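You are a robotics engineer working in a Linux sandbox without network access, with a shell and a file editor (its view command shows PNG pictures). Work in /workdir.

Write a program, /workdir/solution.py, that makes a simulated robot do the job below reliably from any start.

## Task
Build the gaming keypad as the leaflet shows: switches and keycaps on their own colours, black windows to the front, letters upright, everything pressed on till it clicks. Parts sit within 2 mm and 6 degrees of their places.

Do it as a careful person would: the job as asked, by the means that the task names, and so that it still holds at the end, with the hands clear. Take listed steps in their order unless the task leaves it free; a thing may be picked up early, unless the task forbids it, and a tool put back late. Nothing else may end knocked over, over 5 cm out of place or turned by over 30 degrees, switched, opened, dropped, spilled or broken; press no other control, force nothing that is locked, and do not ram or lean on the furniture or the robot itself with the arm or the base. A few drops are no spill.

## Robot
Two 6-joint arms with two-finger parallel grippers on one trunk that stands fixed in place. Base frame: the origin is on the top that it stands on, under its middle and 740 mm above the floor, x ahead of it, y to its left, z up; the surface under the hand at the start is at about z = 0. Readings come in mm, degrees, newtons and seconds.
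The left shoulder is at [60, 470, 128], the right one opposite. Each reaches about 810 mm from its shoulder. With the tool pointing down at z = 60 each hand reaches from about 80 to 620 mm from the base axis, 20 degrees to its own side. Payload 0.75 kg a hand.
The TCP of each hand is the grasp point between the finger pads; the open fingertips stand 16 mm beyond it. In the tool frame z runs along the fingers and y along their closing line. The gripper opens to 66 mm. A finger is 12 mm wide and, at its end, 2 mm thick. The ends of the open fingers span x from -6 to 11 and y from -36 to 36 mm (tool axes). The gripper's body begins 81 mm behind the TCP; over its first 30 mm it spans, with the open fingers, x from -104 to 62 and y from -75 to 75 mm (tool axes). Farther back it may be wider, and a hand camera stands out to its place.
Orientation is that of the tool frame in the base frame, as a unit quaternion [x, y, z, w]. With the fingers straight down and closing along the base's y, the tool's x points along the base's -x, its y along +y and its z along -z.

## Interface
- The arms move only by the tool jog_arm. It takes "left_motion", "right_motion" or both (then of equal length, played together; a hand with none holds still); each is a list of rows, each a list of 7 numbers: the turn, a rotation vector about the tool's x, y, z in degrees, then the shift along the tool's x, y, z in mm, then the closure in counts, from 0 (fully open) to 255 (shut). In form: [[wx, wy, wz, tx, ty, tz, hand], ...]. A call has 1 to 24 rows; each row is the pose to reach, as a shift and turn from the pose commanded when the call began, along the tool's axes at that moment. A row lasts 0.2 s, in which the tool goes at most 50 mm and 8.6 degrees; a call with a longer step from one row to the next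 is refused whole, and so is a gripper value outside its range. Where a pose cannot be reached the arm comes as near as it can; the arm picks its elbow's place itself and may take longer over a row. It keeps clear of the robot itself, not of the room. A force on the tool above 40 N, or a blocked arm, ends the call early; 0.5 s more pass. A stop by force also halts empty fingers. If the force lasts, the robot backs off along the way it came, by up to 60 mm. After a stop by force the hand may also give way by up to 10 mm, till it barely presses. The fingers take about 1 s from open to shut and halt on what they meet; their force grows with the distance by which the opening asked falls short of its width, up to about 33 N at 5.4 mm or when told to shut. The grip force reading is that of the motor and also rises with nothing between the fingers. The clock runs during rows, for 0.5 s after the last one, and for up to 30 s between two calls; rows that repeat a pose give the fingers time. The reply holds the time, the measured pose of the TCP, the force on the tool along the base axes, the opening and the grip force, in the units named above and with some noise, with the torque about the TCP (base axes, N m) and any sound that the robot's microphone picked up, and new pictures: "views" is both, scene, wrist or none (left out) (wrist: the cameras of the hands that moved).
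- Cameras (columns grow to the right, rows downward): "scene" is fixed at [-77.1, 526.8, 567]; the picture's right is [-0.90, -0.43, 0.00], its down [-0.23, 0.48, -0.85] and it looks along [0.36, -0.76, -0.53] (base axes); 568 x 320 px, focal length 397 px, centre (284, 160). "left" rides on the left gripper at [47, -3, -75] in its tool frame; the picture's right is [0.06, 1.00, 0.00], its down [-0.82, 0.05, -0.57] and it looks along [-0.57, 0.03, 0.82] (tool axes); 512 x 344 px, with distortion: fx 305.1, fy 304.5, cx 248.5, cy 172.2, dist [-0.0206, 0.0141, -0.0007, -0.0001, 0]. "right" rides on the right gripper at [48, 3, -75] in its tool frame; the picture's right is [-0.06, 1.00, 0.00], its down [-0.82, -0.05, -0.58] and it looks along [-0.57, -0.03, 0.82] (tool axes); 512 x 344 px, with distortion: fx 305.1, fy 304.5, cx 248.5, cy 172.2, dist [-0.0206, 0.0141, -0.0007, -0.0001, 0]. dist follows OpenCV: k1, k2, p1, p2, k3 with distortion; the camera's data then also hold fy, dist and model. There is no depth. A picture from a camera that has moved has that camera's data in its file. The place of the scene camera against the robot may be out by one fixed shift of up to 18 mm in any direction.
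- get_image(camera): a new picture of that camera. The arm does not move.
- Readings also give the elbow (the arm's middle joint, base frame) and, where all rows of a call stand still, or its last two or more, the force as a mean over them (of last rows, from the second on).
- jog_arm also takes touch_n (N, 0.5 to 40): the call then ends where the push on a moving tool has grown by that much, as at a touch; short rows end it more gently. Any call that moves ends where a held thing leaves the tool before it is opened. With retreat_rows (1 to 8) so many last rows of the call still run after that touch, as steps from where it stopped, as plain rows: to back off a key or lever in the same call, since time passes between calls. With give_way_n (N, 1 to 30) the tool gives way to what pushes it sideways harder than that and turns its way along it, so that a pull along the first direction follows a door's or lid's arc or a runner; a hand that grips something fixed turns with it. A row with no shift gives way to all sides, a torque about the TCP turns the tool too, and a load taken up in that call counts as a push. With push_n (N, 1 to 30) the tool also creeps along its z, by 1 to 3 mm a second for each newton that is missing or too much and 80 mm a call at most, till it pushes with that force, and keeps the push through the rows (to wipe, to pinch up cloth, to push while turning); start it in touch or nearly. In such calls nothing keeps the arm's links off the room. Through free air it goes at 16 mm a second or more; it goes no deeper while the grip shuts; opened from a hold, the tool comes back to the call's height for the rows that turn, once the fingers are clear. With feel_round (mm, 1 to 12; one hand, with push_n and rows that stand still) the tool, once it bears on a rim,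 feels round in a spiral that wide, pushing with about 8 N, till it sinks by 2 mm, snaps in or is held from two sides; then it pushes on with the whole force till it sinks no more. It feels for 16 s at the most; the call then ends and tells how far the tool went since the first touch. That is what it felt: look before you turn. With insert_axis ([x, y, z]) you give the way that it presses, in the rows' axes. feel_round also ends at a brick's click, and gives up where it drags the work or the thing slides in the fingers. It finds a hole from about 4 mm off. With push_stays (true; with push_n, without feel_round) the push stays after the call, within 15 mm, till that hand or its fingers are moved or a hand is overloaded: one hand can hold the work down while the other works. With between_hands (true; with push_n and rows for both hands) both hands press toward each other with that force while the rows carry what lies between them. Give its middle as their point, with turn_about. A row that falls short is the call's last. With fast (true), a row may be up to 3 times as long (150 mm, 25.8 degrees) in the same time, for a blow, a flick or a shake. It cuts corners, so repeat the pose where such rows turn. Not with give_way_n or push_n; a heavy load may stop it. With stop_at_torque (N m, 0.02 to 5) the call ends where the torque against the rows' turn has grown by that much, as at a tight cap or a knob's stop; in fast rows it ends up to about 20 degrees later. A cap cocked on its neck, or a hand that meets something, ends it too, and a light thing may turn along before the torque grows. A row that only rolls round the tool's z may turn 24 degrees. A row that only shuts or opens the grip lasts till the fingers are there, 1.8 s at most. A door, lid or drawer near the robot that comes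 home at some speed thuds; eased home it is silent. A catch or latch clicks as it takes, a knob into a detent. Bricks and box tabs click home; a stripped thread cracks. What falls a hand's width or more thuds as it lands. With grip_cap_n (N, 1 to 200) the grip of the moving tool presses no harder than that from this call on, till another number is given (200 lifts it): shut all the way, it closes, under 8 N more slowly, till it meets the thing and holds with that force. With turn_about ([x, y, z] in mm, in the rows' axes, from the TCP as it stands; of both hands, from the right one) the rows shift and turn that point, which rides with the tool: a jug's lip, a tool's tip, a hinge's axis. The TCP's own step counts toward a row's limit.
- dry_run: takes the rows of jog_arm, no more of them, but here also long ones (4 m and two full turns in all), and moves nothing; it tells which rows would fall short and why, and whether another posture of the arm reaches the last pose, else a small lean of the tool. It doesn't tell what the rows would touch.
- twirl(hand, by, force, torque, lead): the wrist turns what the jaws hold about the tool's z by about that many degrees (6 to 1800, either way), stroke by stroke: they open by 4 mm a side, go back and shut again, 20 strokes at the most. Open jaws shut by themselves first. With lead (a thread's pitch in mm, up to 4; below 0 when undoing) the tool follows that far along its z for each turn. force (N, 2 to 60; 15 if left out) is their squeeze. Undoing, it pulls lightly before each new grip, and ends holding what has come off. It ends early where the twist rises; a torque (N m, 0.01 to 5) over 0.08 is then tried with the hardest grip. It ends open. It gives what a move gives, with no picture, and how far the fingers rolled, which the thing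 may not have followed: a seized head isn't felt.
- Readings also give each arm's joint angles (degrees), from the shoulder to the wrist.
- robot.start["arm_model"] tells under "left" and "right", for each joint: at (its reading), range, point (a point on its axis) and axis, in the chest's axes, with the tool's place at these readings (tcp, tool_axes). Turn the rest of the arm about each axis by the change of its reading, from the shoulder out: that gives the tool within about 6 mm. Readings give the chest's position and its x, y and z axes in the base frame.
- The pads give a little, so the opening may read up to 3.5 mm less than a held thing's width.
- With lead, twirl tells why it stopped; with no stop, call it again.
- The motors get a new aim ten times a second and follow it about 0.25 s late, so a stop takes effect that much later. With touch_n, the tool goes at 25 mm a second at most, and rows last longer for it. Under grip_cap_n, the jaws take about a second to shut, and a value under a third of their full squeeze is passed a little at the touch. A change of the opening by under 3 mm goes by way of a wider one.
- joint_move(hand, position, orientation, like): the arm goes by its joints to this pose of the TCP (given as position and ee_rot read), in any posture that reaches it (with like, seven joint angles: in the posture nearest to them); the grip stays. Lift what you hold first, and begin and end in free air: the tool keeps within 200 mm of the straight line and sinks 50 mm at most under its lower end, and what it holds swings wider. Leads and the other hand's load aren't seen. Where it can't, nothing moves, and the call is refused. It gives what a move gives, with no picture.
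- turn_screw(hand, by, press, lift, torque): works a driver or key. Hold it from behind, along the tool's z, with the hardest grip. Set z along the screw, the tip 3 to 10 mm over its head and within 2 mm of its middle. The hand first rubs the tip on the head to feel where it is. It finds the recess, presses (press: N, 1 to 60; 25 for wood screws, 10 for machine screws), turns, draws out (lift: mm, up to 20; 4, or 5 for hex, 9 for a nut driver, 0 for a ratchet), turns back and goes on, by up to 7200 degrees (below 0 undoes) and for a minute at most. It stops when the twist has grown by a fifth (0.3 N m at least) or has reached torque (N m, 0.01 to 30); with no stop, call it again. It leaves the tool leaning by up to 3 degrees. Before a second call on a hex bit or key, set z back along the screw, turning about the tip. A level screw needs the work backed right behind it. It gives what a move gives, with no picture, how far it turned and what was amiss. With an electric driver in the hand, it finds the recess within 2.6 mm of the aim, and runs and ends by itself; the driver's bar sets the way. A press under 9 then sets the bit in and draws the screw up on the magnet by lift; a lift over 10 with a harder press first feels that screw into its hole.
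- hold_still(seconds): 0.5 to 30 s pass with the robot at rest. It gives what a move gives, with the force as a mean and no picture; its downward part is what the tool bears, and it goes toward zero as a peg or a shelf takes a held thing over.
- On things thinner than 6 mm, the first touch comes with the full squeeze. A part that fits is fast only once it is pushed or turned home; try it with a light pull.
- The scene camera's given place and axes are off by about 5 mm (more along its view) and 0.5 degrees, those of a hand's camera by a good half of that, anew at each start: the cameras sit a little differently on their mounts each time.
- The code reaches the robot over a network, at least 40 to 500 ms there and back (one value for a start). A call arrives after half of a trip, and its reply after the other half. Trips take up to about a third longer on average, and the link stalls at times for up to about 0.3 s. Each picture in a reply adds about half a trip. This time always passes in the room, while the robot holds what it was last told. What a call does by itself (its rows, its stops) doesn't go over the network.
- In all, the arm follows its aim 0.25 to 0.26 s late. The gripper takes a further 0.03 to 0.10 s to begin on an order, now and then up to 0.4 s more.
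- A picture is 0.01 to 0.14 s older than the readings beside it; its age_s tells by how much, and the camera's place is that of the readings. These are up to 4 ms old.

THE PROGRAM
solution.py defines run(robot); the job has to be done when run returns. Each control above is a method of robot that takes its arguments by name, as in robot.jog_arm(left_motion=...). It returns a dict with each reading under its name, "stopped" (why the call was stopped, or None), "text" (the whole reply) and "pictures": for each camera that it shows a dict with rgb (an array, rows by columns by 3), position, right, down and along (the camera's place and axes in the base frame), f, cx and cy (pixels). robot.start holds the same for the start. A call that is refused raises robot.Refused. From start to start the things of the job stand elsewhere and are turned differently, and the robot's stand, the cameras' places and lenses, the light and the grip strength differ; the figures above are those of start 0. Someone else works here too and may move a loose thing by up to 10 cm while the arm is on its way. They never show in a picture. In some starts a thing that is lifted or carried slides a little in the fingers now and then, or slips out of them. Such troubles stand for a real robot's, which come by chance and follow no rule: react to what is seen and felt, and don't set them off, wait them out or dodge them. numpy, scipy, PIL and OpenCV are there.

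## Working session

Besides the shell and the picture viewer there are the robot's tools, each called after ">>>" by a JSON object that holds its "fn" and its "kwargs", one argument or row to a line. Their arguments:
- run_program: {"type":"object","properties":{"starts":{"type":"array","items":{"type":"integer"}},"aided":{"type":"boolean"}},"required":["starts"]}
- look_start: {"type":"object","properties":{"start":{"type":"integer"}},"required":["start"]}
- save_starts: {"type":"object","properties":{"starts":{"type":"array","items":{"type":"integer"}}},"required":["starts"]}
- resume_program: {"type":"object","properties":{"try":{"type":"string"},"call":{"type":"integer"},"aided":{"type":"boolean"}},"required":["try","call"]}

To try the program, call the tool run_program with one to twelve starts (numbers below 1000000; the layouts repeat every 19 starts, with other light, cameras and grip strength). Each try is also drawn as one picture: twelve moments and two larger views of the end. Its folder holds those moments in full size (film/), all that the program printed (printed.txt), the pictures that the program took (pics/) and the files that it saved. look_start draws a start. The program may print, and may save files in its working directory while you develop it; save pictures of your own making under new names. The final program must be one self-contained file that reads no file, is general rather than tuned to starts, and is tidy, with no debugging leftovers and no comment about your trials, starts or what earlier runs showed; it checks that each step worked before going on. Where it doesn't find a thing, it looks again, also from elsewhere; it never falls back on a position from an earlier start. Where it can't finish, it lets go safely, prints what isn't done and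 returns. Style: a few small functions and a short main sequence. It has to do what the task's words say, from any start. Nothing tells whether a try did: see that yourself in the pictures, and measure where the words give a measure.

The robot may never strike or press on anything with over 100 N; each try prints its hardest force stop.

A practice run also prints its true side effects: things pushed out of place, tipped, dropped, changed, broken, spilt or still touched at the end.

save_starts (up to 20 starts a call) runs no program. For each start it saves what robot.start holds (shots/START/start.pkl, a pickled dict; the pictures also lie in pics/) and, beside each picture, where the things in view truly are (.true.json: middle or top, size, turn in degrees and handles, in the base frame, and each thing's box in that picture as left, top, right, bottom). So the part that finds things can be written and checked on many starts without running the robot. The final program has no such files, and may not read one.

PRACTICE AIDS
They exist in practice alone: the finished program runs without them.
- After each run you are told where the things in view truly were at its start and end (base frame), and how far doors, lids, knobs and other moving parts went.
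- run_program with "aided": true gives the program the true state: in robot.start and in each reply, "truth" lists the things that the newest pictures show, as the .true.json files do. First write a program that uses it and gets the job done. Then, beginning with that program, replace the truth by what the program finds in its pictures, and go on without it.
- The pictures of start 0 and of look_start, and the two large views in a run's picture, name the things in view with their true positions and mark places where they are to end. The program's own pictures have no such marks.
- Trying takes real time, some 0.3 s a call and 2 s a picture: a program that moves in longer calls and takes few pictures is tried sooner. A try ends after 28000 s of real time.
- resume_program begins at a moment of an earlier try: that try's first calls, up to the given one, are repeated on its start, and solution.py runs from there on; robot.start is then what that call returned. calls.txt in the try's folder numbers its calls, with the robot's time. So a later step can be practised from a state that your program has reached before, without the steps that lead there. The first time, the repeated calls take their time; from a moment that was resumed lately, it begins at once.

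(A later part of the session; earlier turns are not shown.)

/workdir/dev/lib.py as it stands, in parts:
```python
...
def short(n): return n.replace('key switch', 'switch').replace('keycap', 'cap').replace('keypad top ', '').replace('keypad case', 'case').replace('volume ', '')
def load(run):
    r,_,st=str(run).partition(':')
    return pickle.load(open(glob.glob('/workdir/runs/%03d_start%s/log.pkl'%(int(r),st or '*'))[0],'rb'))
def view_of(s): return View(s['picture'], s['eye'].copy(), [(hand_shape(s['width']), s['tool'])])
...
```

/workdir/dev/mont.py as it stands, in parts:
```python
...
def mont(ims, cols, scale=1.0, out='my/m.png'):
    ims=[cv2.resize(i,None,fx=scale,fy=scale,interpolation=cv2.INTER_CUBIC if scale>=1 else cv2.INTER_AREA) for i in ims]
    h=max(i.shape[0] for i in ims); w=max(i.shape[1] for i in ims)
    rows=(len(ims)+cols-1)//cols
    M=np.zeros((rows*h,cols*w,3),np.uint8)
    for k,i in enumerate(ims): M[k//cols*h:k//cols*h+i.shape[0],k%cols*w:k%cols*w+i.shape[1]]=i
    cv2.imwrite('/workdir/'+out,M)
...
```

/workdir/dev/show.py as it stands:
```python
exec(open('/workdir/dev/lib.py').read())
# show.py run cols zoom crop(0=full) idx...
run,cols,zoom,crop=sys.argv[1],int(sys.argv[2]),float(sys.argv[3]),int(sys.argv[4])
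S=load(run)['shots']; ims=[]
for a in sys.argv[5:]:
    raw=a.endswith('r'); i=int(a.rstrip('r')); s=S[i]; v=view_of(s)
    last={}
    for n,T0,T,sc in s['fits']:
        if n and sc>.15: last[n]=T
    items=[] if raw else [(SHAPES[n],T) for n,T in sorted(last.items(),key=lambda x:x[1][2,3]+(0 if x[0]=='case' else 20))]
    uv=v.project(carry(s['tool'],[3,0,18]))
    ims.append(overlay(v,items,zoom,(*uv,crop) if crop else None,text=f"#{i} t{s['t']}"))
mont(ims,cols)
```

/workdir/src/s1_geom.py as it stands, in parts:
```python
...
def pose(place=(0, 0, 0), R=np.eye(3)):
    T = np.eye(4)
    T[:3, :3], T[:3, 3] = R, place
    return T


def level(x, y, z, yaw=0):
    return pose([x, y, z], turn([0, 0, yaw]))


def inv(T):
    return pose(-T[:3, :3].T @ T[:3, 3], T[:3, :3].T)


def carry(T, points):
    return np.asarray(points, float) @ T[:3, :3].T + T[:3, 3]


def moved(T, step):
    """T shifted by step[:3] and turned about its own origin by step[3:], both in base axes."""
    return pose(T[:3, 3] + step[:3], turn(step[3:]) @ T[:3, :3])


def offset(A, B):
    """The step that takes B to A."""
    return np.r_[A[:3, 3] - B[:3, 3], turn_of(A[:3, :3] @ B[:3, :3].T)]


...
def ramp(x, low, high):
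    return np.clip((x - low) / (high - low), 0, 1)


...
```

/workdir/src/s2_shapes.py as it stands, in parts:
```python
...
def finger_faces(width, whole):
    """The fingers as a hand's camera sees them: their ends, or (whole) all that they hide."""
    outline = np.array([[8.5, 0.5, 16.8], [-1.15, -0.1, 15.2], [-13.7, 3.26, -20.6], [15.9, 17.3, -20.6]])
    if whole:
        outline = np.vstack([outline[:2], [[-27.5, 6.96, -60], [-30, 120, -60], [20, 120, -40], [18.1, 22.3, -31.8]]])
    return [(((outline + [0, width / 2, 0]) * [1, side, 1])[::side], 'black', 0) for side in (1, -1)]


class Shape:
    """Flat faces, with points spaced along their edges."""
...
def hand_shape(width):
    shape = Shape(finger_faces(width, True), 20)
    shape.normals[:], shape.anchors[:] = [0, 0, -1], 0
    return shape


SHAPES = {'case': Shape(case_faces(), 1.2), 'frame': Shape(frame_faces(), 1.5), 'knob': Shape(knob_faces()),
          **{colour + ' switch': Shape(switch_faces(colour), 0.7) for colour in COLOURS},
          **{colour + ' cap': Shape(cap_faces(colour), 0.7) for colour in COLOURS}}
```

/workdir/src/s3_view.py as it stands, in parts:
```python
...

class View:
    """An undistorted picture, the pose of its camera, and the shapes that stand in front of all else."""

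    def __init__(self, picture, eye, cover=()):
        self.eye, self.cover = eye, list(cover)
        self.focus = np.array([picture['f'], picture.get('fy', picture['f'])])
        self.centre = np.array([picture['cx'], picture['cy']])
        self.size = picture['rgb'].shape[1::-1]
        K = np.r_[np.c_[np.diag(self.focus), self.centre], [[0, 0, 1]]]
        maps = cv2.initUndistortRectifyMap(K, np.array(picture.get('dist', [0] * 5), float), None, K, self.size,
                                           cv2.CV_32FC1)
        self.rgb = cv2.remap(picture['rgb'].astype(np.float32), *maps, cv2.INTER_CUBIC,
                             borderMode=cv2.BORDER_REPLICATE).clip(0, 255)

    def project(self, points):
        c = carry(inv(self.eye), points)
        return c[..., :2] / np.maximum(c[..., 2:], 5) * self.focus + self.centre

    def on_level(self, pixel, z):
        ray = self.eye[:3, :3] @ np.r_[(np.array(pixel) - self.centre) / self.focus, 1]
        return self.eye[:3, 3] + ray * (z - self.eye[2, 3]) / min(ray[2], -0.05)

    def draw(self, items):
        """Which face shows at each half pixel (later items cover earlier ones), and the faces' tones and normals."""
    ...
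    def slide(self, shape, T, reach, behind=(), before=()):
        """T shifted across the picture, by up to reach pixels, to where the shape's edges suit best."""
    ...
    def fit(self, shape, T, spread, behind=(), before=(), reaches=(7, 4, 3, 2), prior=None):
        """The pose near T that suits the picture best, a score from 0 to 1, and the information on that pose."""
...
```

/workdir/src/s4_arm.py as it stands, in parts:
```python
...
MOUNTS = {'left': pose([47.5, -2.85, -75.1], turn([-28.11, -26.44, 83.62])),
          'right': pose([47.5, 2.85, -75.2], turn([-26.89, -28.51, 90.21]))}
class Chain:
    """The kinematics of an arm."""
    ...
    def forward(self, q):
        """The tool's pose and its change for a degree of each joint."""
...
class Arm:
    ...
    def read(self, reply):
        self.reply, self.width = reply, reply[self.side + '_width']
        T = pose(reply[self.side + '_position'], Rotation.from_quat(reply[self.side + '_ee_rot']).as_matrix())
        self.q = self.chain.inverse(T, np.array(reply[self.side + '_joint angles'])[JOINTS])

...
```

View /workdir/start0/pics/000_scene.png

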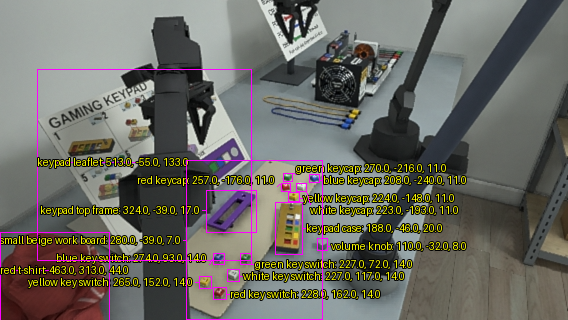

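```bash
cd /workdir; cat dev/mont.py dev/lay.py; python3 -c "
import json
d=json.load(open('shots/3/pics/000_scene.true.json'))
print(d.keys())
for t in d['things']: print(t)
"; ls runs/014_start19 runs/014_start19/pics; python3 dev/show.py 14:19 4 1 0 0r 1r 2r 3r 4r 5r 6r 7r
```

```text
import sys, cv2, numpy as np, glob
def mont(ims, cols, scale=1.0, out='my/m.png'):
    ims=[cv2.resize(i,None,fx=scale,fy=scale,interpolation=cv2.INTER_CUBIC if scale>=1 else cv2.INTER_AREA) for i in ims]
    h=max(i.shape[0] for i in ims); w=max(i.shape[1] for i in ims)
    rows=(len(ims)+cols-1)//cols
    M=np.zeros((rows*h,cols*w,3),np.uint8)
    for k,i in enumerate(ims): M[k//cols*h:k//cols*h+i.shape[0],k%cols*w:k%cols*w+i.shape[1]]=i
    cv2.imwrite('/workdir/'+out,M)
if __name__=='__main__':
    cols=int(sys.argv[1]); sc=float(sys.argv[2]); rot=int(sys.argv[3])
    ims=[]
    for f in sys.argv[4:]:
        i=cv2.imread(f)
        if rot: i=np.ascontiguousarray(i[::-1,::-1])
        cv2.putText(i,f.split('/')[-1][:-4],(3,12),0,0.4,(0,255,255),1)
        ims.append(i)
    mont(ims,cols,sc)
exec(open('dev/lib.py').read())
ims=[]
for s in range(19):
    th={}
    for f in glob.glob(f'shots/{s}/pics/*.true.json'):
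        for t in json.load(open(f))['things']: th[t['name']]=t
    im=np.full((300,400,3),200,np.uint8)
    def px(p): return np.c_[200-(p[:,1]-50)*.48,280-p[:,0]*.48]
    for sy in (470,-470): cv2.circle(im,tuple(px(np.array([[60,sy]]))[0].astype(int)),int(565*.48),(255,255,255),1)
    cv2.circle(im,tuple(px(np.array([[0,0]]))[0].astype(int)),int(45*.48),(0,0,0),-1)
    for n,t in sorted(th.items(),key=lambda x:-np.prod(x[1].get('size',[1,1])[:2])):
        if 'size' not in t: continue
        c=next((v for k,v in dict(board=(150,190,210),case=(0,140,190),frame=(160,40,120),knob=(90,90,90),red=(0,0,220),yellow=(0,230,230),green=(0,170,0),blue=(220,60,0),white=(255,255,255)).items() if k in n),(120,120,120))
        P=carry(level(*t['centre'],t['yaw']),at_height(box(*t['size'][:2]),0))
        cv2.fillPoly(im,[np.round(px(P)*8).astype(np.int32)],c,cv2.LINE_AA,3)
        if 'switch' in n: cv2.circle(im,tuple(np.round(px(np.array([t['centre']]))[0]).astype(int)),1,(0,0,0),-1)
    cv2.putText(im,str(s),(3,290),0,.6,(0,0,0),2); ims.append(im)
mont(ims,4)
dict_keys(['time_s', 'things'])
{'name': 'keypad case', 'centre': [243.0, 56.0, 23.0], 'size': [132.0, 48.0, 34.0], 'yaw': -89.0, 'tilt': 0, 'foot_top_z': [6.0, 40.0], 'box': [293, 162, 353, 215]}
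{'name': 'red key switch', 'centre': [222.0, 255.0, 14.0], 'size': [16.0, 16.0, 15.0], 'yaw': -89.0, 'tilt': 0, 'foot_top_z': [6.0, 21.0], 'box': [250, 135, 259, 143]}
{'name': 'yellow key switch', 'centre': [269.0, 233.0, 14.0], 'size': [16.0, 16.0, 15.0], 'yaw': -89.0, 'tilt': 0, 'foot_top_z': [6.0, 21.0], 'box': [272, 129, 281, 138]}
{'name': 'green key switch', 'centre': [224.0, 165.0, 14.0], 'size': [16.0, 16.0, 15.0], 'yaw': -89.0, 'tilt': 0, 'foot_top_z': [6.0, 21.0], 'box': [276, 157, 285, 167]}
{'name': 'blue key switch', 'centre': [270.0, 188.0, 14.0], 'size': [16.0, 16.0, 15.0], 'yaw': -89.0, 'tilt': 0, 'foot_top_z': [6.0, 21.0], 'box': [285, 141, 294, 150]}
{'name': 'white key switch', 'centre': [208.0, 214.0, 14.0], 'size': [16.0, 16.0, 15.0], 'yaw': -9.0, 'tilt': 0, 'foot_top_z': [6.0, 21.0], 'box': [257, 148, 266, 157]}
{'name': 'red keycap', 'centre': [277.0, -76.0, 11.0], 'size': [18.0, 18.0, 10.0], 'yaw': -89.0, 'tilt': 0, 'foot_top_z': [6.0, 16.0], 'box': [373, 214, 386, 227]}
{'name': 'yellow keycap', 'centre': [228.0, -42.0, 11.0], 'size': [18.0, 18.0, 10.0], 'yaw': 96.0, 'tilt': 0, 'foot_top_z': [6.0, 16.0], 'box': [344, 218, 357, 230]}
{'name': 'green keycap', 'centre': [278.0, -121.0, 11.0], 'size': [18.0, 18.0, 10.0], 'yaw': -89.0, 'tilt': 0, 'foot_top_z': [6.0, 16.0], 'box': [391, 229, 404, 242]}
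{'name': 'blue keycap', 'centre': [231.0, -145.0, 11.0], 'size': [18.0, 18.0, 10.0], 'yaw': -89.0, 'tilt': 0, 'foot_top_z': [6.0, 16.0], 'box': [385, 252, 398, 266]}
{'name': 'white keycap', 'centre': [213.0, -105.0, 11.0], 'size': [18.0, 18.0, 10.0], 'yaw': -148.0, 'tilt': 0, 'foot_top_z': [6.0, 16.0], 'box': [363, 244, 374, 256]}
{'name': 'keypad top frame', 'centre': [325.0, 57.0, 17.0], 'size': [132.0, 48.0, 8.0], 'yaw': -89.0, 'tilt': 0, 'foot_top_z': [13.0, 21.0], 'box': [320, 142, 379, 190]}
{'name': 'volume knob', 'centre': [280.0, 150.0, 14.0], 'size': [20.0, 20.0, 15.0], 'yaw': 176.0, 'tilt': 0, 'foot_top_z': [6.0, 21.0], 'box': [300, 147, 309, 158]}
{'name': 'small beige work board', 'centre': [281.0, 56.0, 7.0], 'size': [480.0, 160.0, 13.0], 'yaw': -89.0, 'tilt': 0, 'foot_top_z': [0.0, 13.0], 'box': [237, 105, 448, 282]}
{'name': 'keypad leaflet', 'centre': [528.0, 74.0, 133.0], 'size': [420.0, 193.0, 265.0], 'yaw': -96.0, 'tilt': 0, 'foot_top_z': [0.0, 265.0], 'box': [317, 0, 542, 200]}
{'name': 'red t-shirt', 'centre': [463.0, 413.0, 44.0], 'corners': [[378.0, 514.0, 2.0], [399.0, 337.0, 61.0], [553.0, 342.0, 3.0], [527.0, 560.0, 7.0]], 'top_z': 144.0, 'box': [239, 16, 331, 86]}
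runs/014_start19:
calls.txt
film
film.png
log.pkl
pics
printed.txt
solution.py

runs/014_start19/pics:
000_left.json
000_left.png
000_right.json
000_right.png
000_scene.json
000_scene.png
004_left.json
004_left.png
006_left.json
006_left.png
010_left.json
010_left.png
012_left.json
012_left.png
017_right.json
017_right.png
020_right.json
020_right.png
024_right.json
024_right.png
026_right.json
026_right.png
```

View /workdir/my/m.png

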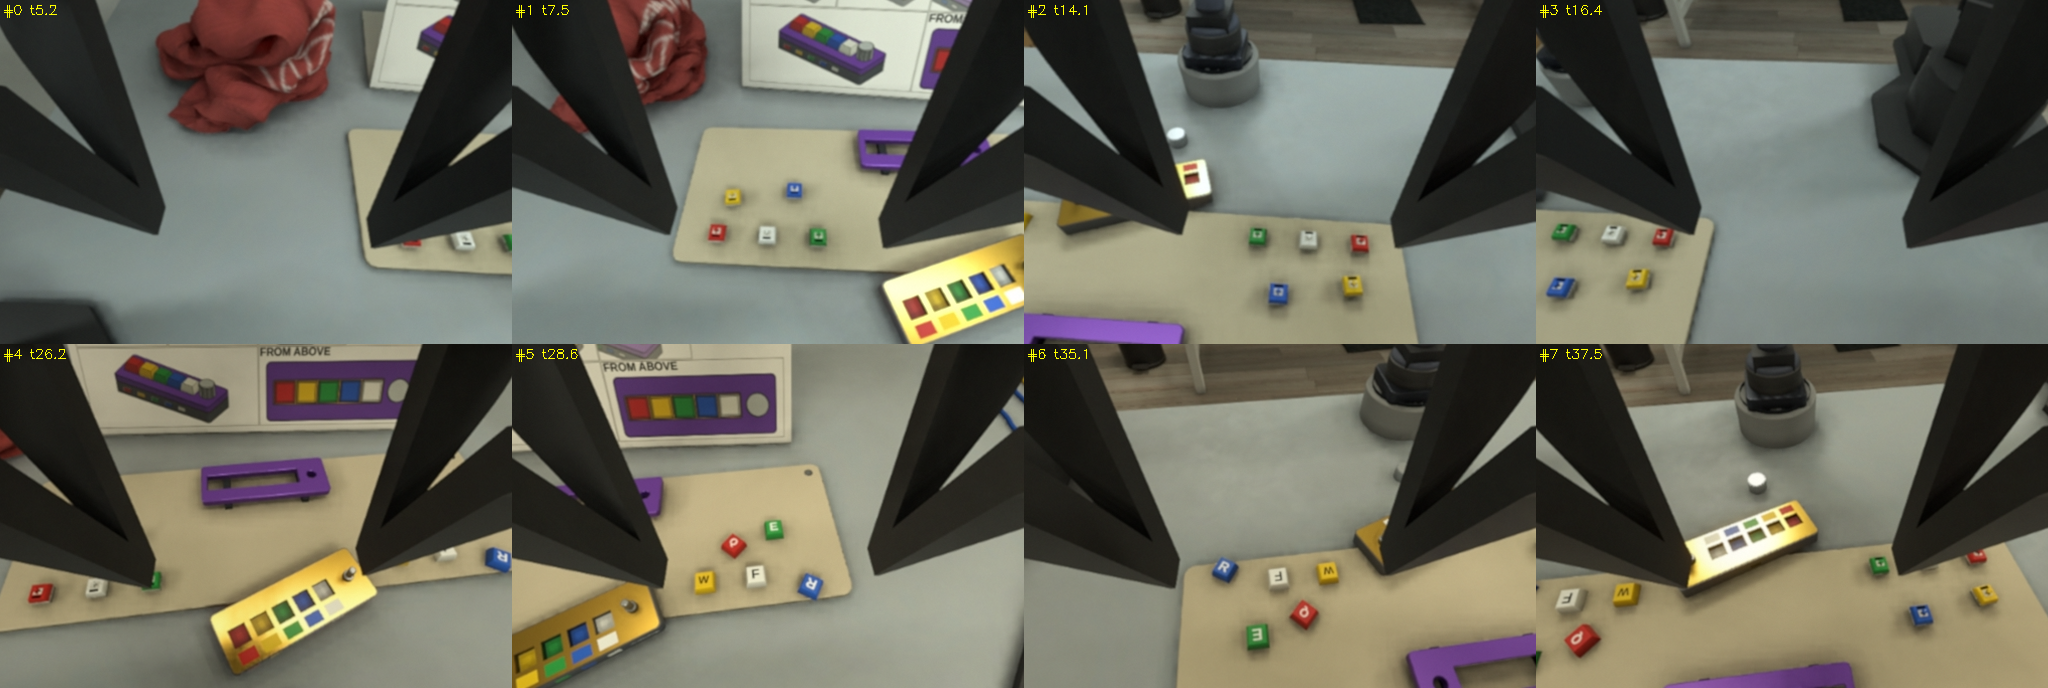

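```bash
cd /workdir; python3 dev/lay.py; python3 - <<'E'
import json,glob
for s in range(19):
    th={}
    for f in glob.glob(f'shots/{s}/pics/*.true.json'):
        for t in json.load(open(f))['things']: th[t['name']]=t
    g=lambda n:(th[n]['centre'],th[n].get('yaw'),th[n].get('tilt')) if n in th else None
    print(s,'case',g('keypad case'),'board',g('small beige work board'),'knob',g('volume knob'),'frame',g('keypad top frame'))
E
```

```text
0 case ([188.0, -46.0, 20.0], -70.0, 5) board ([280.0, -39.0, 7.0], -91.0, 0) knob ([110.0, -32.0, 8.0], 43.0, 0) frame ([324.0, -39.0, 17.0], -91.0, 0)
1 case ([107.0, 77.0, 17.0], -104.0, 0) board ([280.0, 100.0, 7.0], -90.0, 0) knob ([270.0, -178.0, 8.0], 50.0, 0) frame ([324.0, 100.0, 17.0], -90.0, 0)
2 case ([91.0, 217.0, 17.0], -45.0, 0) board None knob ([366.0, -35.0, 11.0], -120.0, 30) frame ([324.0, 100.0, 17.0], -90.0, 0)
3 case ([243.0, 56.0, 23.0], -89.0, 0) board ([281.0, 56.0, 7.0], -89.0, 0) knob ([280.0, 150.0, 14.0], 176.0, 0) frame ([325.0, 57.0, 17.0], -89.0, 0)
4 case ([101.0, 108.0, 17.0], 26.0, 0) board ([276.0, -4.0, 7.0], -92.0, 0) knob ([238.0, -4.0, 14.0], 170.0, 0) frame ([320.0, -6.0, 17.0], -92.0, 0)
5 case ([98.0, 152.0, 17.0], 110.0, 0) board ([280.0, 100.0, 7.0], -90.0, 0) knob ([335.0, -45.0, 14.0], -33.0, 0) frame ([324.0, 100.0, 17.0], -90.0, 0)
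6 case ([142.0, -139.0, 17.0], -83.0, 0) board ([284.0, 110.0, 7.0], -89.0, 0) knob ([126.0, 146.0, 8.0], 140.0, 0) frame ([328.0, 111.0, 17.0], -89.0, 0)
7 case ([93.0, 180.0, 17.0], 103.0, 0) board None knob ([316.0, 233.0, 14.0], 168.0, 0) frame ([316.0, 107.0, 17.0], -89.0, 0)
8 case ([89.0, 116.0, 17.0], 63.0, 0) board ([280.0, 100.0, 7.0], -90.0, 0) knob ([191.0, 104.0, 11.0], -100.0, 21) frame ([324.0, 100.0, 17.0], -90.0, 0)
9 case ([88.0, 208.0, 17.0], -59.0, 0) board ([265.0, 101.0, 7.0], -94.0, 0) knob ([191.0, -181.0, 8.0], -80.0, 0) frame ([309.0, 98.0, 17.0], -94.0, 0)
10 case ([97.0, 131.0, 17.0], -12.0, 0) board ([281.0, 58.0, 7.0], -92.0, 0) knob ([368.0, -64.0, 10.0], 87.0, 90) frame ([325.0, 57.0, 17.0], -92.0, 0)
11 case ([65.0, 211.0, 17.0], 86.0, 0) board None knob None frame ([253.0, 94.0, 17.0], -90.0, 0)
12 case ([125.0, 224.0, 17.0], -110.0, 0) board ([272.0, 5.0, 7.0], -89.0, 0) knob ([118.0, -46.0, 8.0], -128.0, 0) frame ([316.0, 5.0, 17.0], -89.0, 0)
13 case ([74.0, 116.0, 17.0], 101.0, 0) board None knob ([250.0, -78.0, 14.0], -100.0, 0) frame ([282.0, 141.0, 17.0], -90.0, 0)
14 case ([136.0, 19.0, 21.0], 94.0, 10) board ([230.0, 0.0, 7.0], -90.0, 0) knob ([210.0, 22.0, 14.0], 119.0, 0) frame ([274.0, 0.0, 17.0], -90.0, 0)
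15 case ([169.0, 33.0, 22.0], -133.0, 2) board ([230.0, 50.0, 7.0], -90.0, 0) knob ([138.0, -201.0, 8.0], -39.0, 0) frame ([274.0, 50.0, 17.0], -90.0, 0)
16 case ([209.0, 90.0, 22.0], -35.0, 2) board ([277.0, 103.0, 7.0], -91.0, 0) knob ([136.0, -145.0, 8.0], -3.0, 0) frame ([321.0, 102.0, 17.0], -91.0, 0)
17 case ([96.0, 235.0, 17.0], -160.0, 0) board ([223.0, -60.0, 7.0], -95.0, 0) knob ([170.0, -131.0, 14.0], -141.0, 0) frame ([267.0, -63.0, 17.0], -95.0, 0)
18 case ([112.0, -28.0, 17.0], -99.0, 0) board ([276.0, 108.0, 7.0], -91.0, 0) knob ([127.0, -186.0, 8.0], -159.0, 0) frame ([320.0, 108.0, 17.0], -91.0, 0)
```

View /workdir/my/m.png

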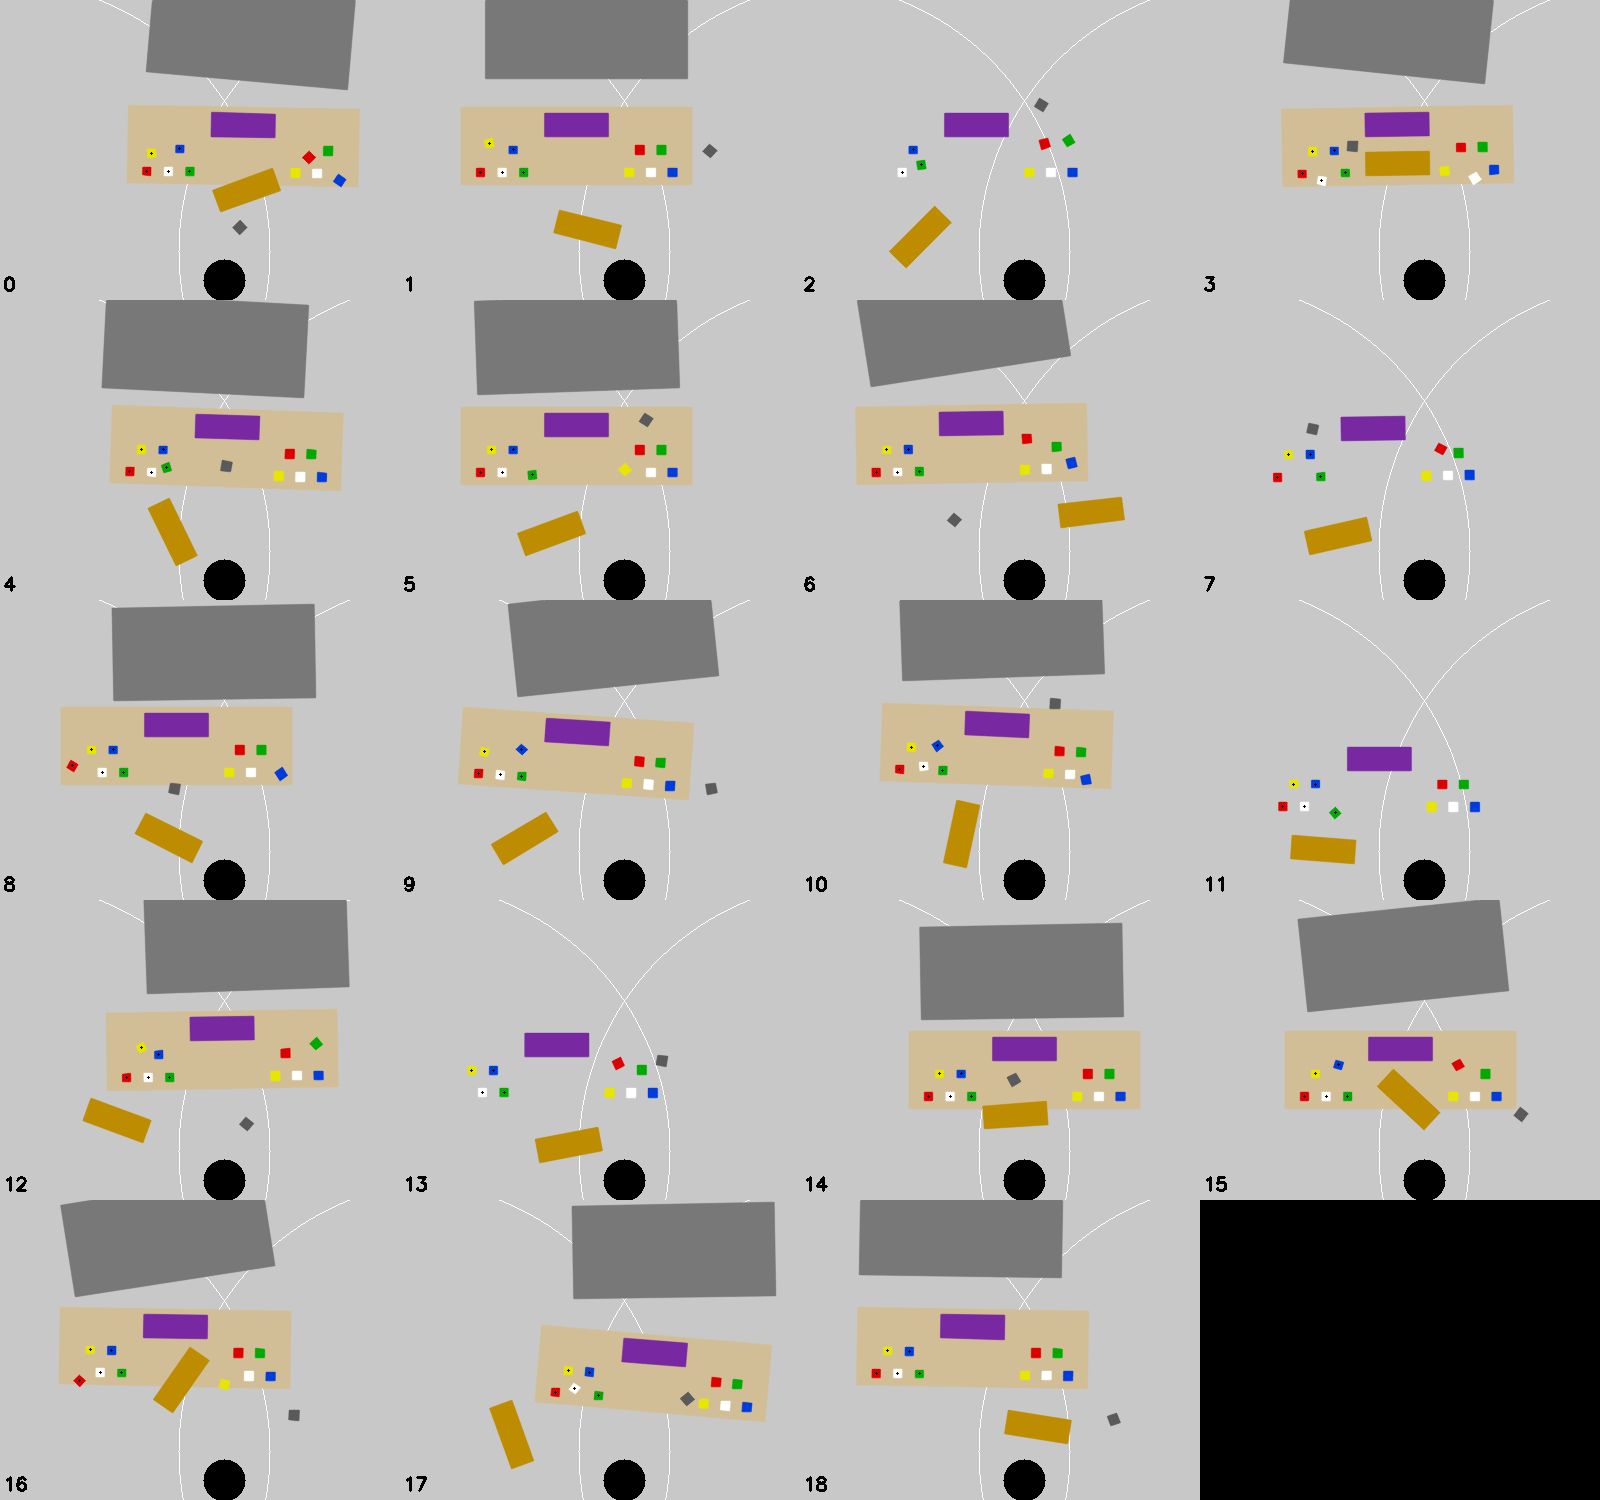

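```bash
cd /workdir; cat > dev/t1.py <<'E'
exec(open('dev/lib.py').read())
RUNS=['13:10','14:19','14:21','14:27','14:30','14:35','14:36']
ims=[]
for r in RUNS:
    S=load(r)['shots']
    for i in (1,3,5,7):
        s=S[i]; v=view_of(s)
        lab=v.draw([(Shape(finger_faces(s['width'],False)),s['tool'])])[0][::2,::2]>0
        lab=cv2.erode(lab.astype(np.uint8),np.ones((9,9)))>0
        f=v.rgb[lab].mean(0)
        hid=v.draw(v.cover)[0][::2,::2]>0
        rgb=v.rgb*f.mean()/f
        b=cv2.GaussianBlur(rgb,(0,0),1.5)
        w=(b[...,0]-b[...,2])/(b[...,0]+b[...,2]+10)
        h,e=np.histogram(w[~hid],bins=np.arange(-.2,.4,.01)); 
        pk=[round(e[k]+.005,2) for k in range(1,len(h)-1) if h[k]>=h[k-1] and h[k]>h[k+1] and h[k]>2500]
        print(r,i,f.round(1),'median',np.median(rgb[~hid],0).round(),pk)
        if i in(1,7): ims.append(np.hstack([rgb.clip(0,255)[::-1,::-1,::-1].astype(np.uint8),cv2.applyColorMap((ramp(w,-.1,.25)*255*~hid).astype(np.uint8)[::-1,::-1],cv2.COLORMAP_TURBO)]))
mont(ims,4,.45)
E
python3 dev/t1.py
```

```text
13:10 1 [30.3 30.1 27.7] median [105. 111. 117.] [np.float64(-0.07), np.float64(-0.01), np.float64(0.06)]
13:10 3 [24.7 25.  24. ] median [112. 116. 115.] [np.float64(-0.04), np.float64(-0.01), np.float64(0.09)]
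13:10 5 [52.  52.8 52.4] median [182. 192. 197.] [np.float64(-0.05), np.float64(0.01), np.float64(0.08)]
13:10 7 [48.3 50.2 50.5] median [181. 182. 171.] [np.float64(-0.03), np.float64(0.1)]
14:19 1 [34.1 35.3 32.8] median [140. 146. 145.] [np.float64(-0.04), np.float64(0.01), np.float64(0.09)]
14:19 3 [26.6 28.1 26. ] median [129. 133. 135.] [np.float64(-0.03), np.float64(0.08), np.float64(0.1)]
14:19 5 [39.2 37.4 31.6] median [145. 152. 152.] [np.float64(-0.18), np.float64(-0.05), np.float64(-0.0), np.float64(0.08)]
14:19 7 [34.7 32.6 25.9] median [133. 137. 133.] [np.float64(-0.09), np.float64(0.02), np.float64(0.05)]
14:21 1 [28.9 30.6 28.8] median [125. 130. 134.] [np.float64(-0.06), np.float64(-0.0), np.float64(0.07)]
14:21 3 [26.3 28.4 27.5] median [121. 124. 126.] [np.float64(-0.03), np.float64(-0.01), np.float64(0.1)]
14:21 5 [31.9 35.4 35.9] median [137. 138. 140.] [np.float64(-0.01), np.float64(0.06), np.float64(0.12)]
14:21 7 [30.8 33.5 33.2] median [131. 133. 126.] [np.float64(-0.03), np.float64(0.11)]
14:27 1 [30.5 31.  28.2] median [132. 136. 140.] [np.float64(-0.05), np.float64(0.01), np.float64(0.08)]
14:27 3 [29.3 29.6 26.9] median [137. 143. 144.] [np.float64(-0.05), np.float64(-0.03), np.float64(0.07)]
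14:27 5 [48.8 50.3 46.6] median [149. 154. 162.] [np.float64(-0.04), np.float64(0.02), np.float64(0.09)]
14:27 7 [50.2 51.6 48.3] median [155. 160. 154.] [np.float64(-0.18), np.float64(-0.03), np.float64(-0.01), np.float64(0.09)]
14:30 1 [42.5 42.7 41.5] median [184. 176. 160.] [np.float64(-0.04), np.float64(0.02), np.float64(0.09)]
14:30 3 [40.2 40.  37.8] median [159. 167. 173.] [np.float64(-0.05), np.float64(-0.03), np.float64(0.07)]
14:30 5 [45.3 46.8 47.2] median [172. 177. 173.] [np.float64(-0.01), np.float64(0.04), np.float64(0.11)]
14:30 7 [41.9 42.2 40.2] median [150. 156. 158.] [np.float64(-0.05), np.float64(-0.02), np.float64(-0.0), np.float64(0.07)]
14:35 1 [41.2 38.5 32.4] median [125. 131. 141.] [np.float64(-0.09), np.float64(-0.04), np.float64(0.04)]
14:35 3 [39.8 38.6 34.4] median [137. 136. 139.] [np.float64(-0.05), np.float64(-0.02), np.float64(0.06), np.float64(0.08)]
14:35 5 [42.5 41.  38.1] median [166. 171. 181.] [np.float64(-0.04), np.float64(0.08)]
14:35 7 [39.9 38.  36.3] median [158. 161. 156.] [np.float64(-0.04), np.float64(-0.01), np.float64(0.07), np.float64(0.09)]
14:36 1 [31.9 31.  28.1] median [126. 131. 129.] [np.float64(-0.05), np.float64(-0.0), np.float64(0.09)]
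14:36 3 [32.7 30.6 27.6] median [128. 140. 147.] [np.float64(-0.07), np.float64(-0.04), np.float64(0.04), np.float64(0.06)]
14:36 5 [42.8 42.6 38.8] median [183. 189. 186.] [np.float64(-0.04), np.float64(0.01), np.float64(0.09)]
14:36 7 [34.9 34.3 30.7] median [158. 155. 148.] [np.float64(-0.06), np.float64(-0.03), np.float64(0.05), np.float64(0.08)]
```

View /workdir/my/m.png

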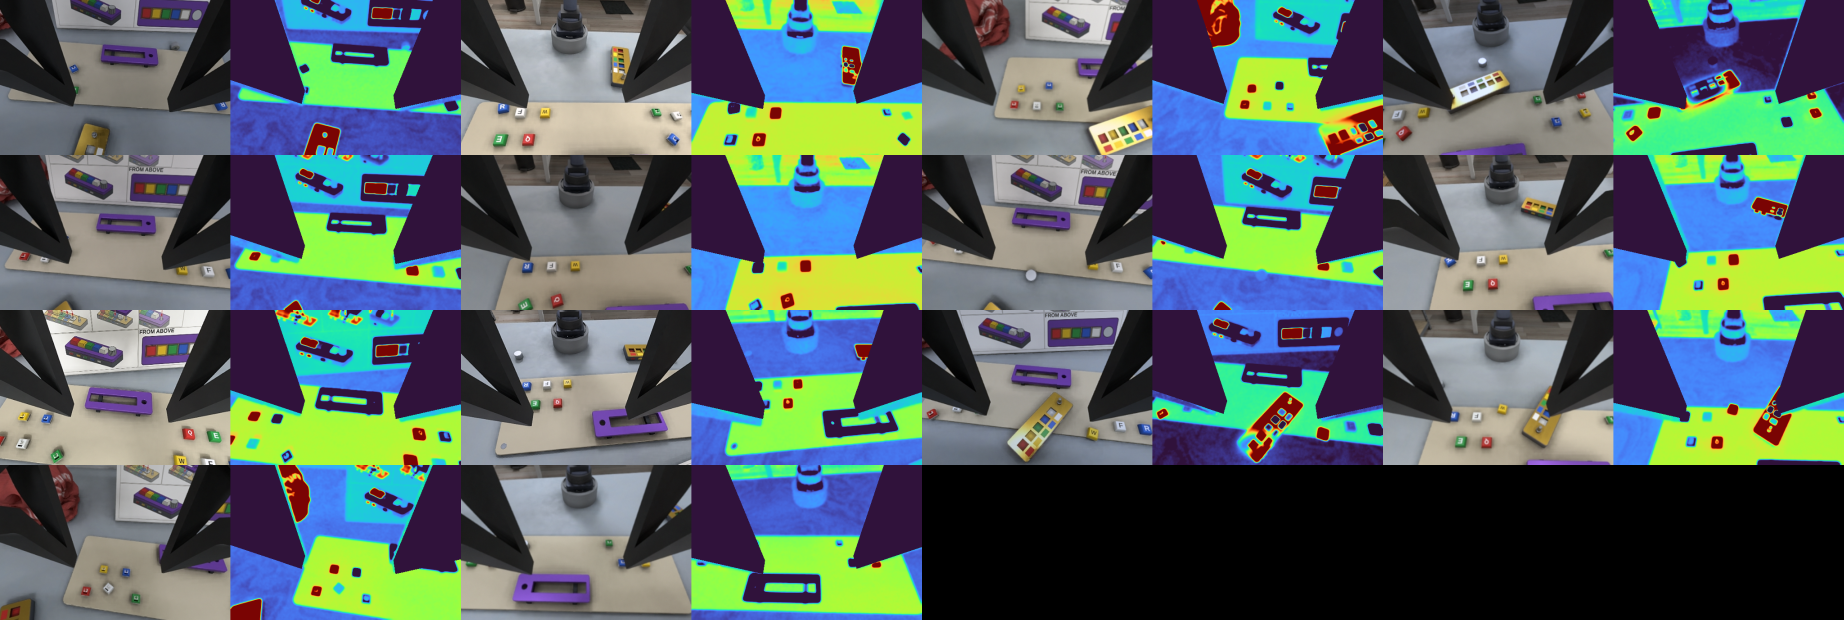

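```bash
cd /workdir; cp -r src src_old; python3 - <<'E'
import re
p='src/s3_view.py'; s=open(p).read()
s=s.replace('''    def __init__(self, picture, eye, cover=()):
        self.eye, self.cover = eye, list(cover)
''','''    def __init__(self, picture, eye, cover=(), gains=1):
        self.eye, self.cover = eye, list(cover)
''').replace("borderMode=cv2.BORDER_REPLICATE).clip(0, 255)\n","""borderMode=cv2.BORDER_REPLICATE).clip(0, 255) * np.float32(gains)
        self.open = ~self.mask(self.cover, 4)
""")
s=s.replace('''    def on_level(self, pixel, z):
        ray = self.eye[:3, :3] @ np.r_[(np.array(pixel) - self.centre) / self.focus, 1]
        return self.eye[:3, 3] + ray * (z - self.eye[2, 3]) / min(ray[2], -0.05)
''','''    def on_level(self, pixels, z):
        """Where the rays through these pixels come down to height z."""
        rays = np.insert((np.asarray(pixels) - self.centre) / self.focus, 2, 1, axis=-1) @ self.eye[:3, :3].T
        return self.eye[:3, 3] + rays * (z - self.eye[2, 3]) / np.minimum(rays[..., 2:], -0.05)

    def mask(self, items, margin):
        return grown(self.draw(items)[0][::2, ::2] > 0, margin)
''')
s=s.replace('''class View:''','''def grown(mask, margin):
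    """A mask made wider by so many pixels, or narrower."""
    kernel = cv2.getStructuringElement(cv2.MORPH_ELLIPSE, (2 * abs(margin) + 1,) * 2)
    return (cv2.dilate if margin > 0 else cv2.erode)(mask.astype(np.uint8), kernel) > 0


def pixels_of(mask):
    return np.argwhere(mask)[:, ::-1]


def warmth(rgb):
    return (rgb[..., 0] - rgb[..., 2]) / (rgb[..., 0] + rgb[..., 2] + 10)


class View:''')
open(p,'w').write(s)
E
cat > dev/t2.py <<'E'
exec(open('dev/lib.py').read())
from scipy.optimize import least_squares
RUNS=['13:10','14:19','14:21','14:27','14:30','14:35','14:36']
def truth(st):
    th={}
    for f in glob.glob(f'shots/{st%19}/pics/*.true.json'):
        for t in json.load(open(f))['things']: th[short(t['name'])]=t
    return th
BOARD=np.array([480,160])
def in_area(p): return (p[...,0]>20)&(p[...,0]<400)&(np.abs(p[...,1])<420)
def white_balance(views):
    colours=[]
    for v in views:
        px=pixels_of(v.open)[::7]; px=px[in_area(v.on_level(px,0))]
        colours.append(cv2.blur(v.rgb,(5,5))[px[:,1],px[:,0]])
    c=np.vstack(colours); c=c[(c.min(1)>0.55*c.max(1))&(c.min(1)>50)&(c.max(1)<245)]
    w=warmth(c); split=np.percentile(w,[10,90]).mean()
    white=(np.median(c[w<split],0)+np.median(c[w>split],0))/2
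    return 140/white
def board_masks(v):
    b=cv2.GaussianBlur(v.rgb,(0,0),1.2); w=warmth(b)
    plain=v.open&(b.min(-1)>0.65*b.max(-1))&(b.min(-1)>55)
    board,table=(grown(grown(plain&(s*w>0.03),-4),4) for s in (1,-1))
    rim=(w>0)&grown(w<=0,1)&grown(board,5)&grown(table,5)&v.open
    return board,rim
for r in RUNS:
    D=load(r); S=D['shots']; th=truth(int(r.split(':')[1])); t0=time.time()
    chains={s:Chain(D['start'],s) for s in ('left','right')}; V=[]; mounts={}
    for side in chains:
        ss=[s for s in S if s['side']==side]; found=[]
        for s in ss:
            view,fingers=View(s['picture'],MOUNTS[side]),Shape(finger_faces(s['width'],False))
            T,score,_=view.fit(fingers,view.slide(fingers,pose(),30),[4,4,4,.3,.3,.3],reaches=(12,8,5,3,2),prior=pose())
            found.append(np.r_[offset(T,pose()),score])
        found=np.array(found)
        if '-v' in sys.argv: print(found)
        mounts[side]=m=inv(moved(pose(),np.median(found,0)[:6]))@MOUNTS[side]
        g=white_balance([View(s['picture'],s['tool']@m,[(hand_shape(s['width']),s['tool'])]) for s in ss])
        for s in ss:
            v=View(s['picture'],s['tool']@m,[(hand_shape(s['width']),s['tool'])],g); v.s=s; V.append(v)
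    grid=np.zeros((110,220),bool)
    for v in V:
        board,rim=board_masks(v)
        p=v.on_level(pixels_of(board),6); p=p[in_area(p)]; grid[(p[:,0]//4).astype(int),(p[:,1]//4+110).astype(int)]=1
        px=pixels_of(rim)[::3]; v.rim=px[in_area(v.on_level(px,6))]
    cells=np.argwhere(grown(grown(grown(grid,2),-8),6))*4.+[2,-438]
    c=np.percentile(cells,[3,97],axis=0).mean(0); ax=np.linalg.eigh(np.cov(cells.T))[1][:,1]; yaw=np.degrees(np.arctan2(ax[1],ax[0]))%180-180
    def miss(x,scale):
        B=level(x[0],x[1],0,x[2]); out=[]
        for v in V:
            side=v.s['side']; e=x[3:9] if side=='left' else x[9:15]
            v.eye=chains[side].forward(v.s['q']+e)[0]@mounts[side]
            d=np.minimum(*[(np.abs(carry(inv(B),v.on_level(v.rim,z))[:,:2])-BOARD/2).max(1) for z in (1,6)])
            out.append(d)
        d=np.concatenate(out)
        return np.r_[0.25*np.sign(d)*scale*np.sqrt(np.log1p((d/scale)**2)),x[3:]/np.tile([1,1,1,2,2,2],2)]
    x=np.r_[c,yaw,np.zeros(12)]; x0=x.copy()
    for scale in (15,4,1.5): x=least_squares(miss,x,args=(scale,),max_nfev=15).x
    d=miss(x,1.5)[:-12]*4
    b=th.get('small beige work board')
    print(r,'init',x0[:3],'board',x[:3],b and (b['centre'],b['yaw']),'err',x[3:9],x[9:],'n',len(d),'med',np.median(np.abs(d)).round(2),'%.1fs'%(time.time()-t0))
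    errs={'left':[],'right':[]}
    for v in V:
        for n,t in th.items():
            k=n.split()[-1]
            if k not in('switch','cap','frame'): continue
            T=level(*t['centre'][:2],{'switch':11.3,'cap':6.3,'frame':13.3}[k],t['yaw'])
            G=v.slide(SHAPES[n],T,16,(),v.cover); G=level(*v.on_level(v.project(G[:3,3]),T[2,3]),t['yaw'])
            F,sc,_=v.fit(SHAPES[n],G,(5,5,.3,.3,.3,4),(),v.cover)
            if sc>.5: errs[v.s['side']].append(offset(F,T)[[0,1,5]])
    for s,e in errs.items(): print('   ',s,len(e),np.median(e,0),np.percentile(np.abs(e-np.median(e,0)),80,axis=0))
    pickle.dump(V,open(f'my/views_{r.split(":")[1]}.pkl','wb'))
E
python3 dev/t2.py
```

```text
13:10 init [306.    60.   -91.26] board [290.24  60.93 -91.47] ([281.0, 58.0, 7.0], -92.0) err [-1.55 -0.97  0.94  4.48 -1.68 -4.47] [-0.84 -0.3  -0.32  3.74 -2.08 -0.62] n 1103 med 0.37 2.9s
    left 19 [8.29 0.99 0.3 ] [1.86 1.15 0.98]
    right 18 [8.83 2.2  0.52] [1.2  1.24 1.05]
14:19 init [278.   -38.   -88.99] board [278.99 -37.28 -90.2 ] ([280.0, -39.0, 7.0], -91.0) err [-0.67 -0.21  0.18  0.24  2.01 -1.13] [ 0.17  0.15 -0.11  0.75  0.1   3.91] n 921 med 0.32 2.2s
    left 18 [-3.18  1.2   0.56] [1.41 1.19 1.13]
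    right 21 [-0.93  1.6   0.6 ] [2.18 1.11 0.81]
14:21 init [286.    88.   -86.97] board [280.19 103.76 -89.63] None err [-0.41  0.07  0.3  -0.59  1.45  2.07] [-0.78 -0.41  0.28  3.55 -0.29 -1.35] n 1157 med 0.31 2.0s
    left 17 [-0.54  3.1  -0.03] [1.88 1.61 1.15]
    right 20 [0.44 3.15 0.45] [0.94 1.11 0.49]
14:27 init [278.   106.   -89.71] board [284.64  98.61 -90.61] ([280.0, 100.0, 7.0], -90.0) err [ 0.45 -0.12  0.03 -0.01 -1.66  2.43] [-0.94 -0.16 -0.05  1.04  1.17 -0.31] n 1154 med 0.29 2.1s
    left 25 [ 4.67 -1.51 -0.65] [2.41 0.84 1.65]
    right 19 [ 2.65 -1.28 -0.44] [1.1  1.11 0.43]
14:30 init [208.    92.   -91.65] board [214.32  95.4  -89.86] None err [-0.65  0.19 -0.44  0.72 -0.24  1.74] [ 0.29 -0.51  0.3  -0.97 -2.29  1.4 ] n 1189 med 0.29 3.1s
    left 25 [5.15 0.57 0.2 ] [1.54 3.09 0.88]
    right 17 [ 6.26 -0.59  0.12] [0.48 1.43 0.74]
14:35 init [280.    96.   -90.03] board [278.97 104.73 -91.12] ([277.0, 103.0, 7.0], -91.0) err [-0.62  0.14  0.12  0.49 -0.06  1.87] [-0.62 -0.35  0.1   2.33 -0.45 -3.83] n 1078 med 0.37 3.9s
    left 24 [2.47 0.57 0.02] [1.04 2.29 1.25]
    right 16 [2.06 1.49 0.15] [0.86 0.85 0.98]
14:36 init [220.   -52.   -93.81] board [225.79 -59.18 -94.78] ([223.0, -60.0, 7.0], -95.0) err [ 0.51  0.26 -0.01 -1.64 -1.17  0.42] [-0.04  0.48 -1.24 -1.21  1.43 -0.55] n 1300 med 0.3 3.4s
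    left 18 [3.19 0.38 0.41] [1.28 1.16 1.17]
    right 21 [2.04 1.06 0.29] [1.49 1.82 0.7 ]
```

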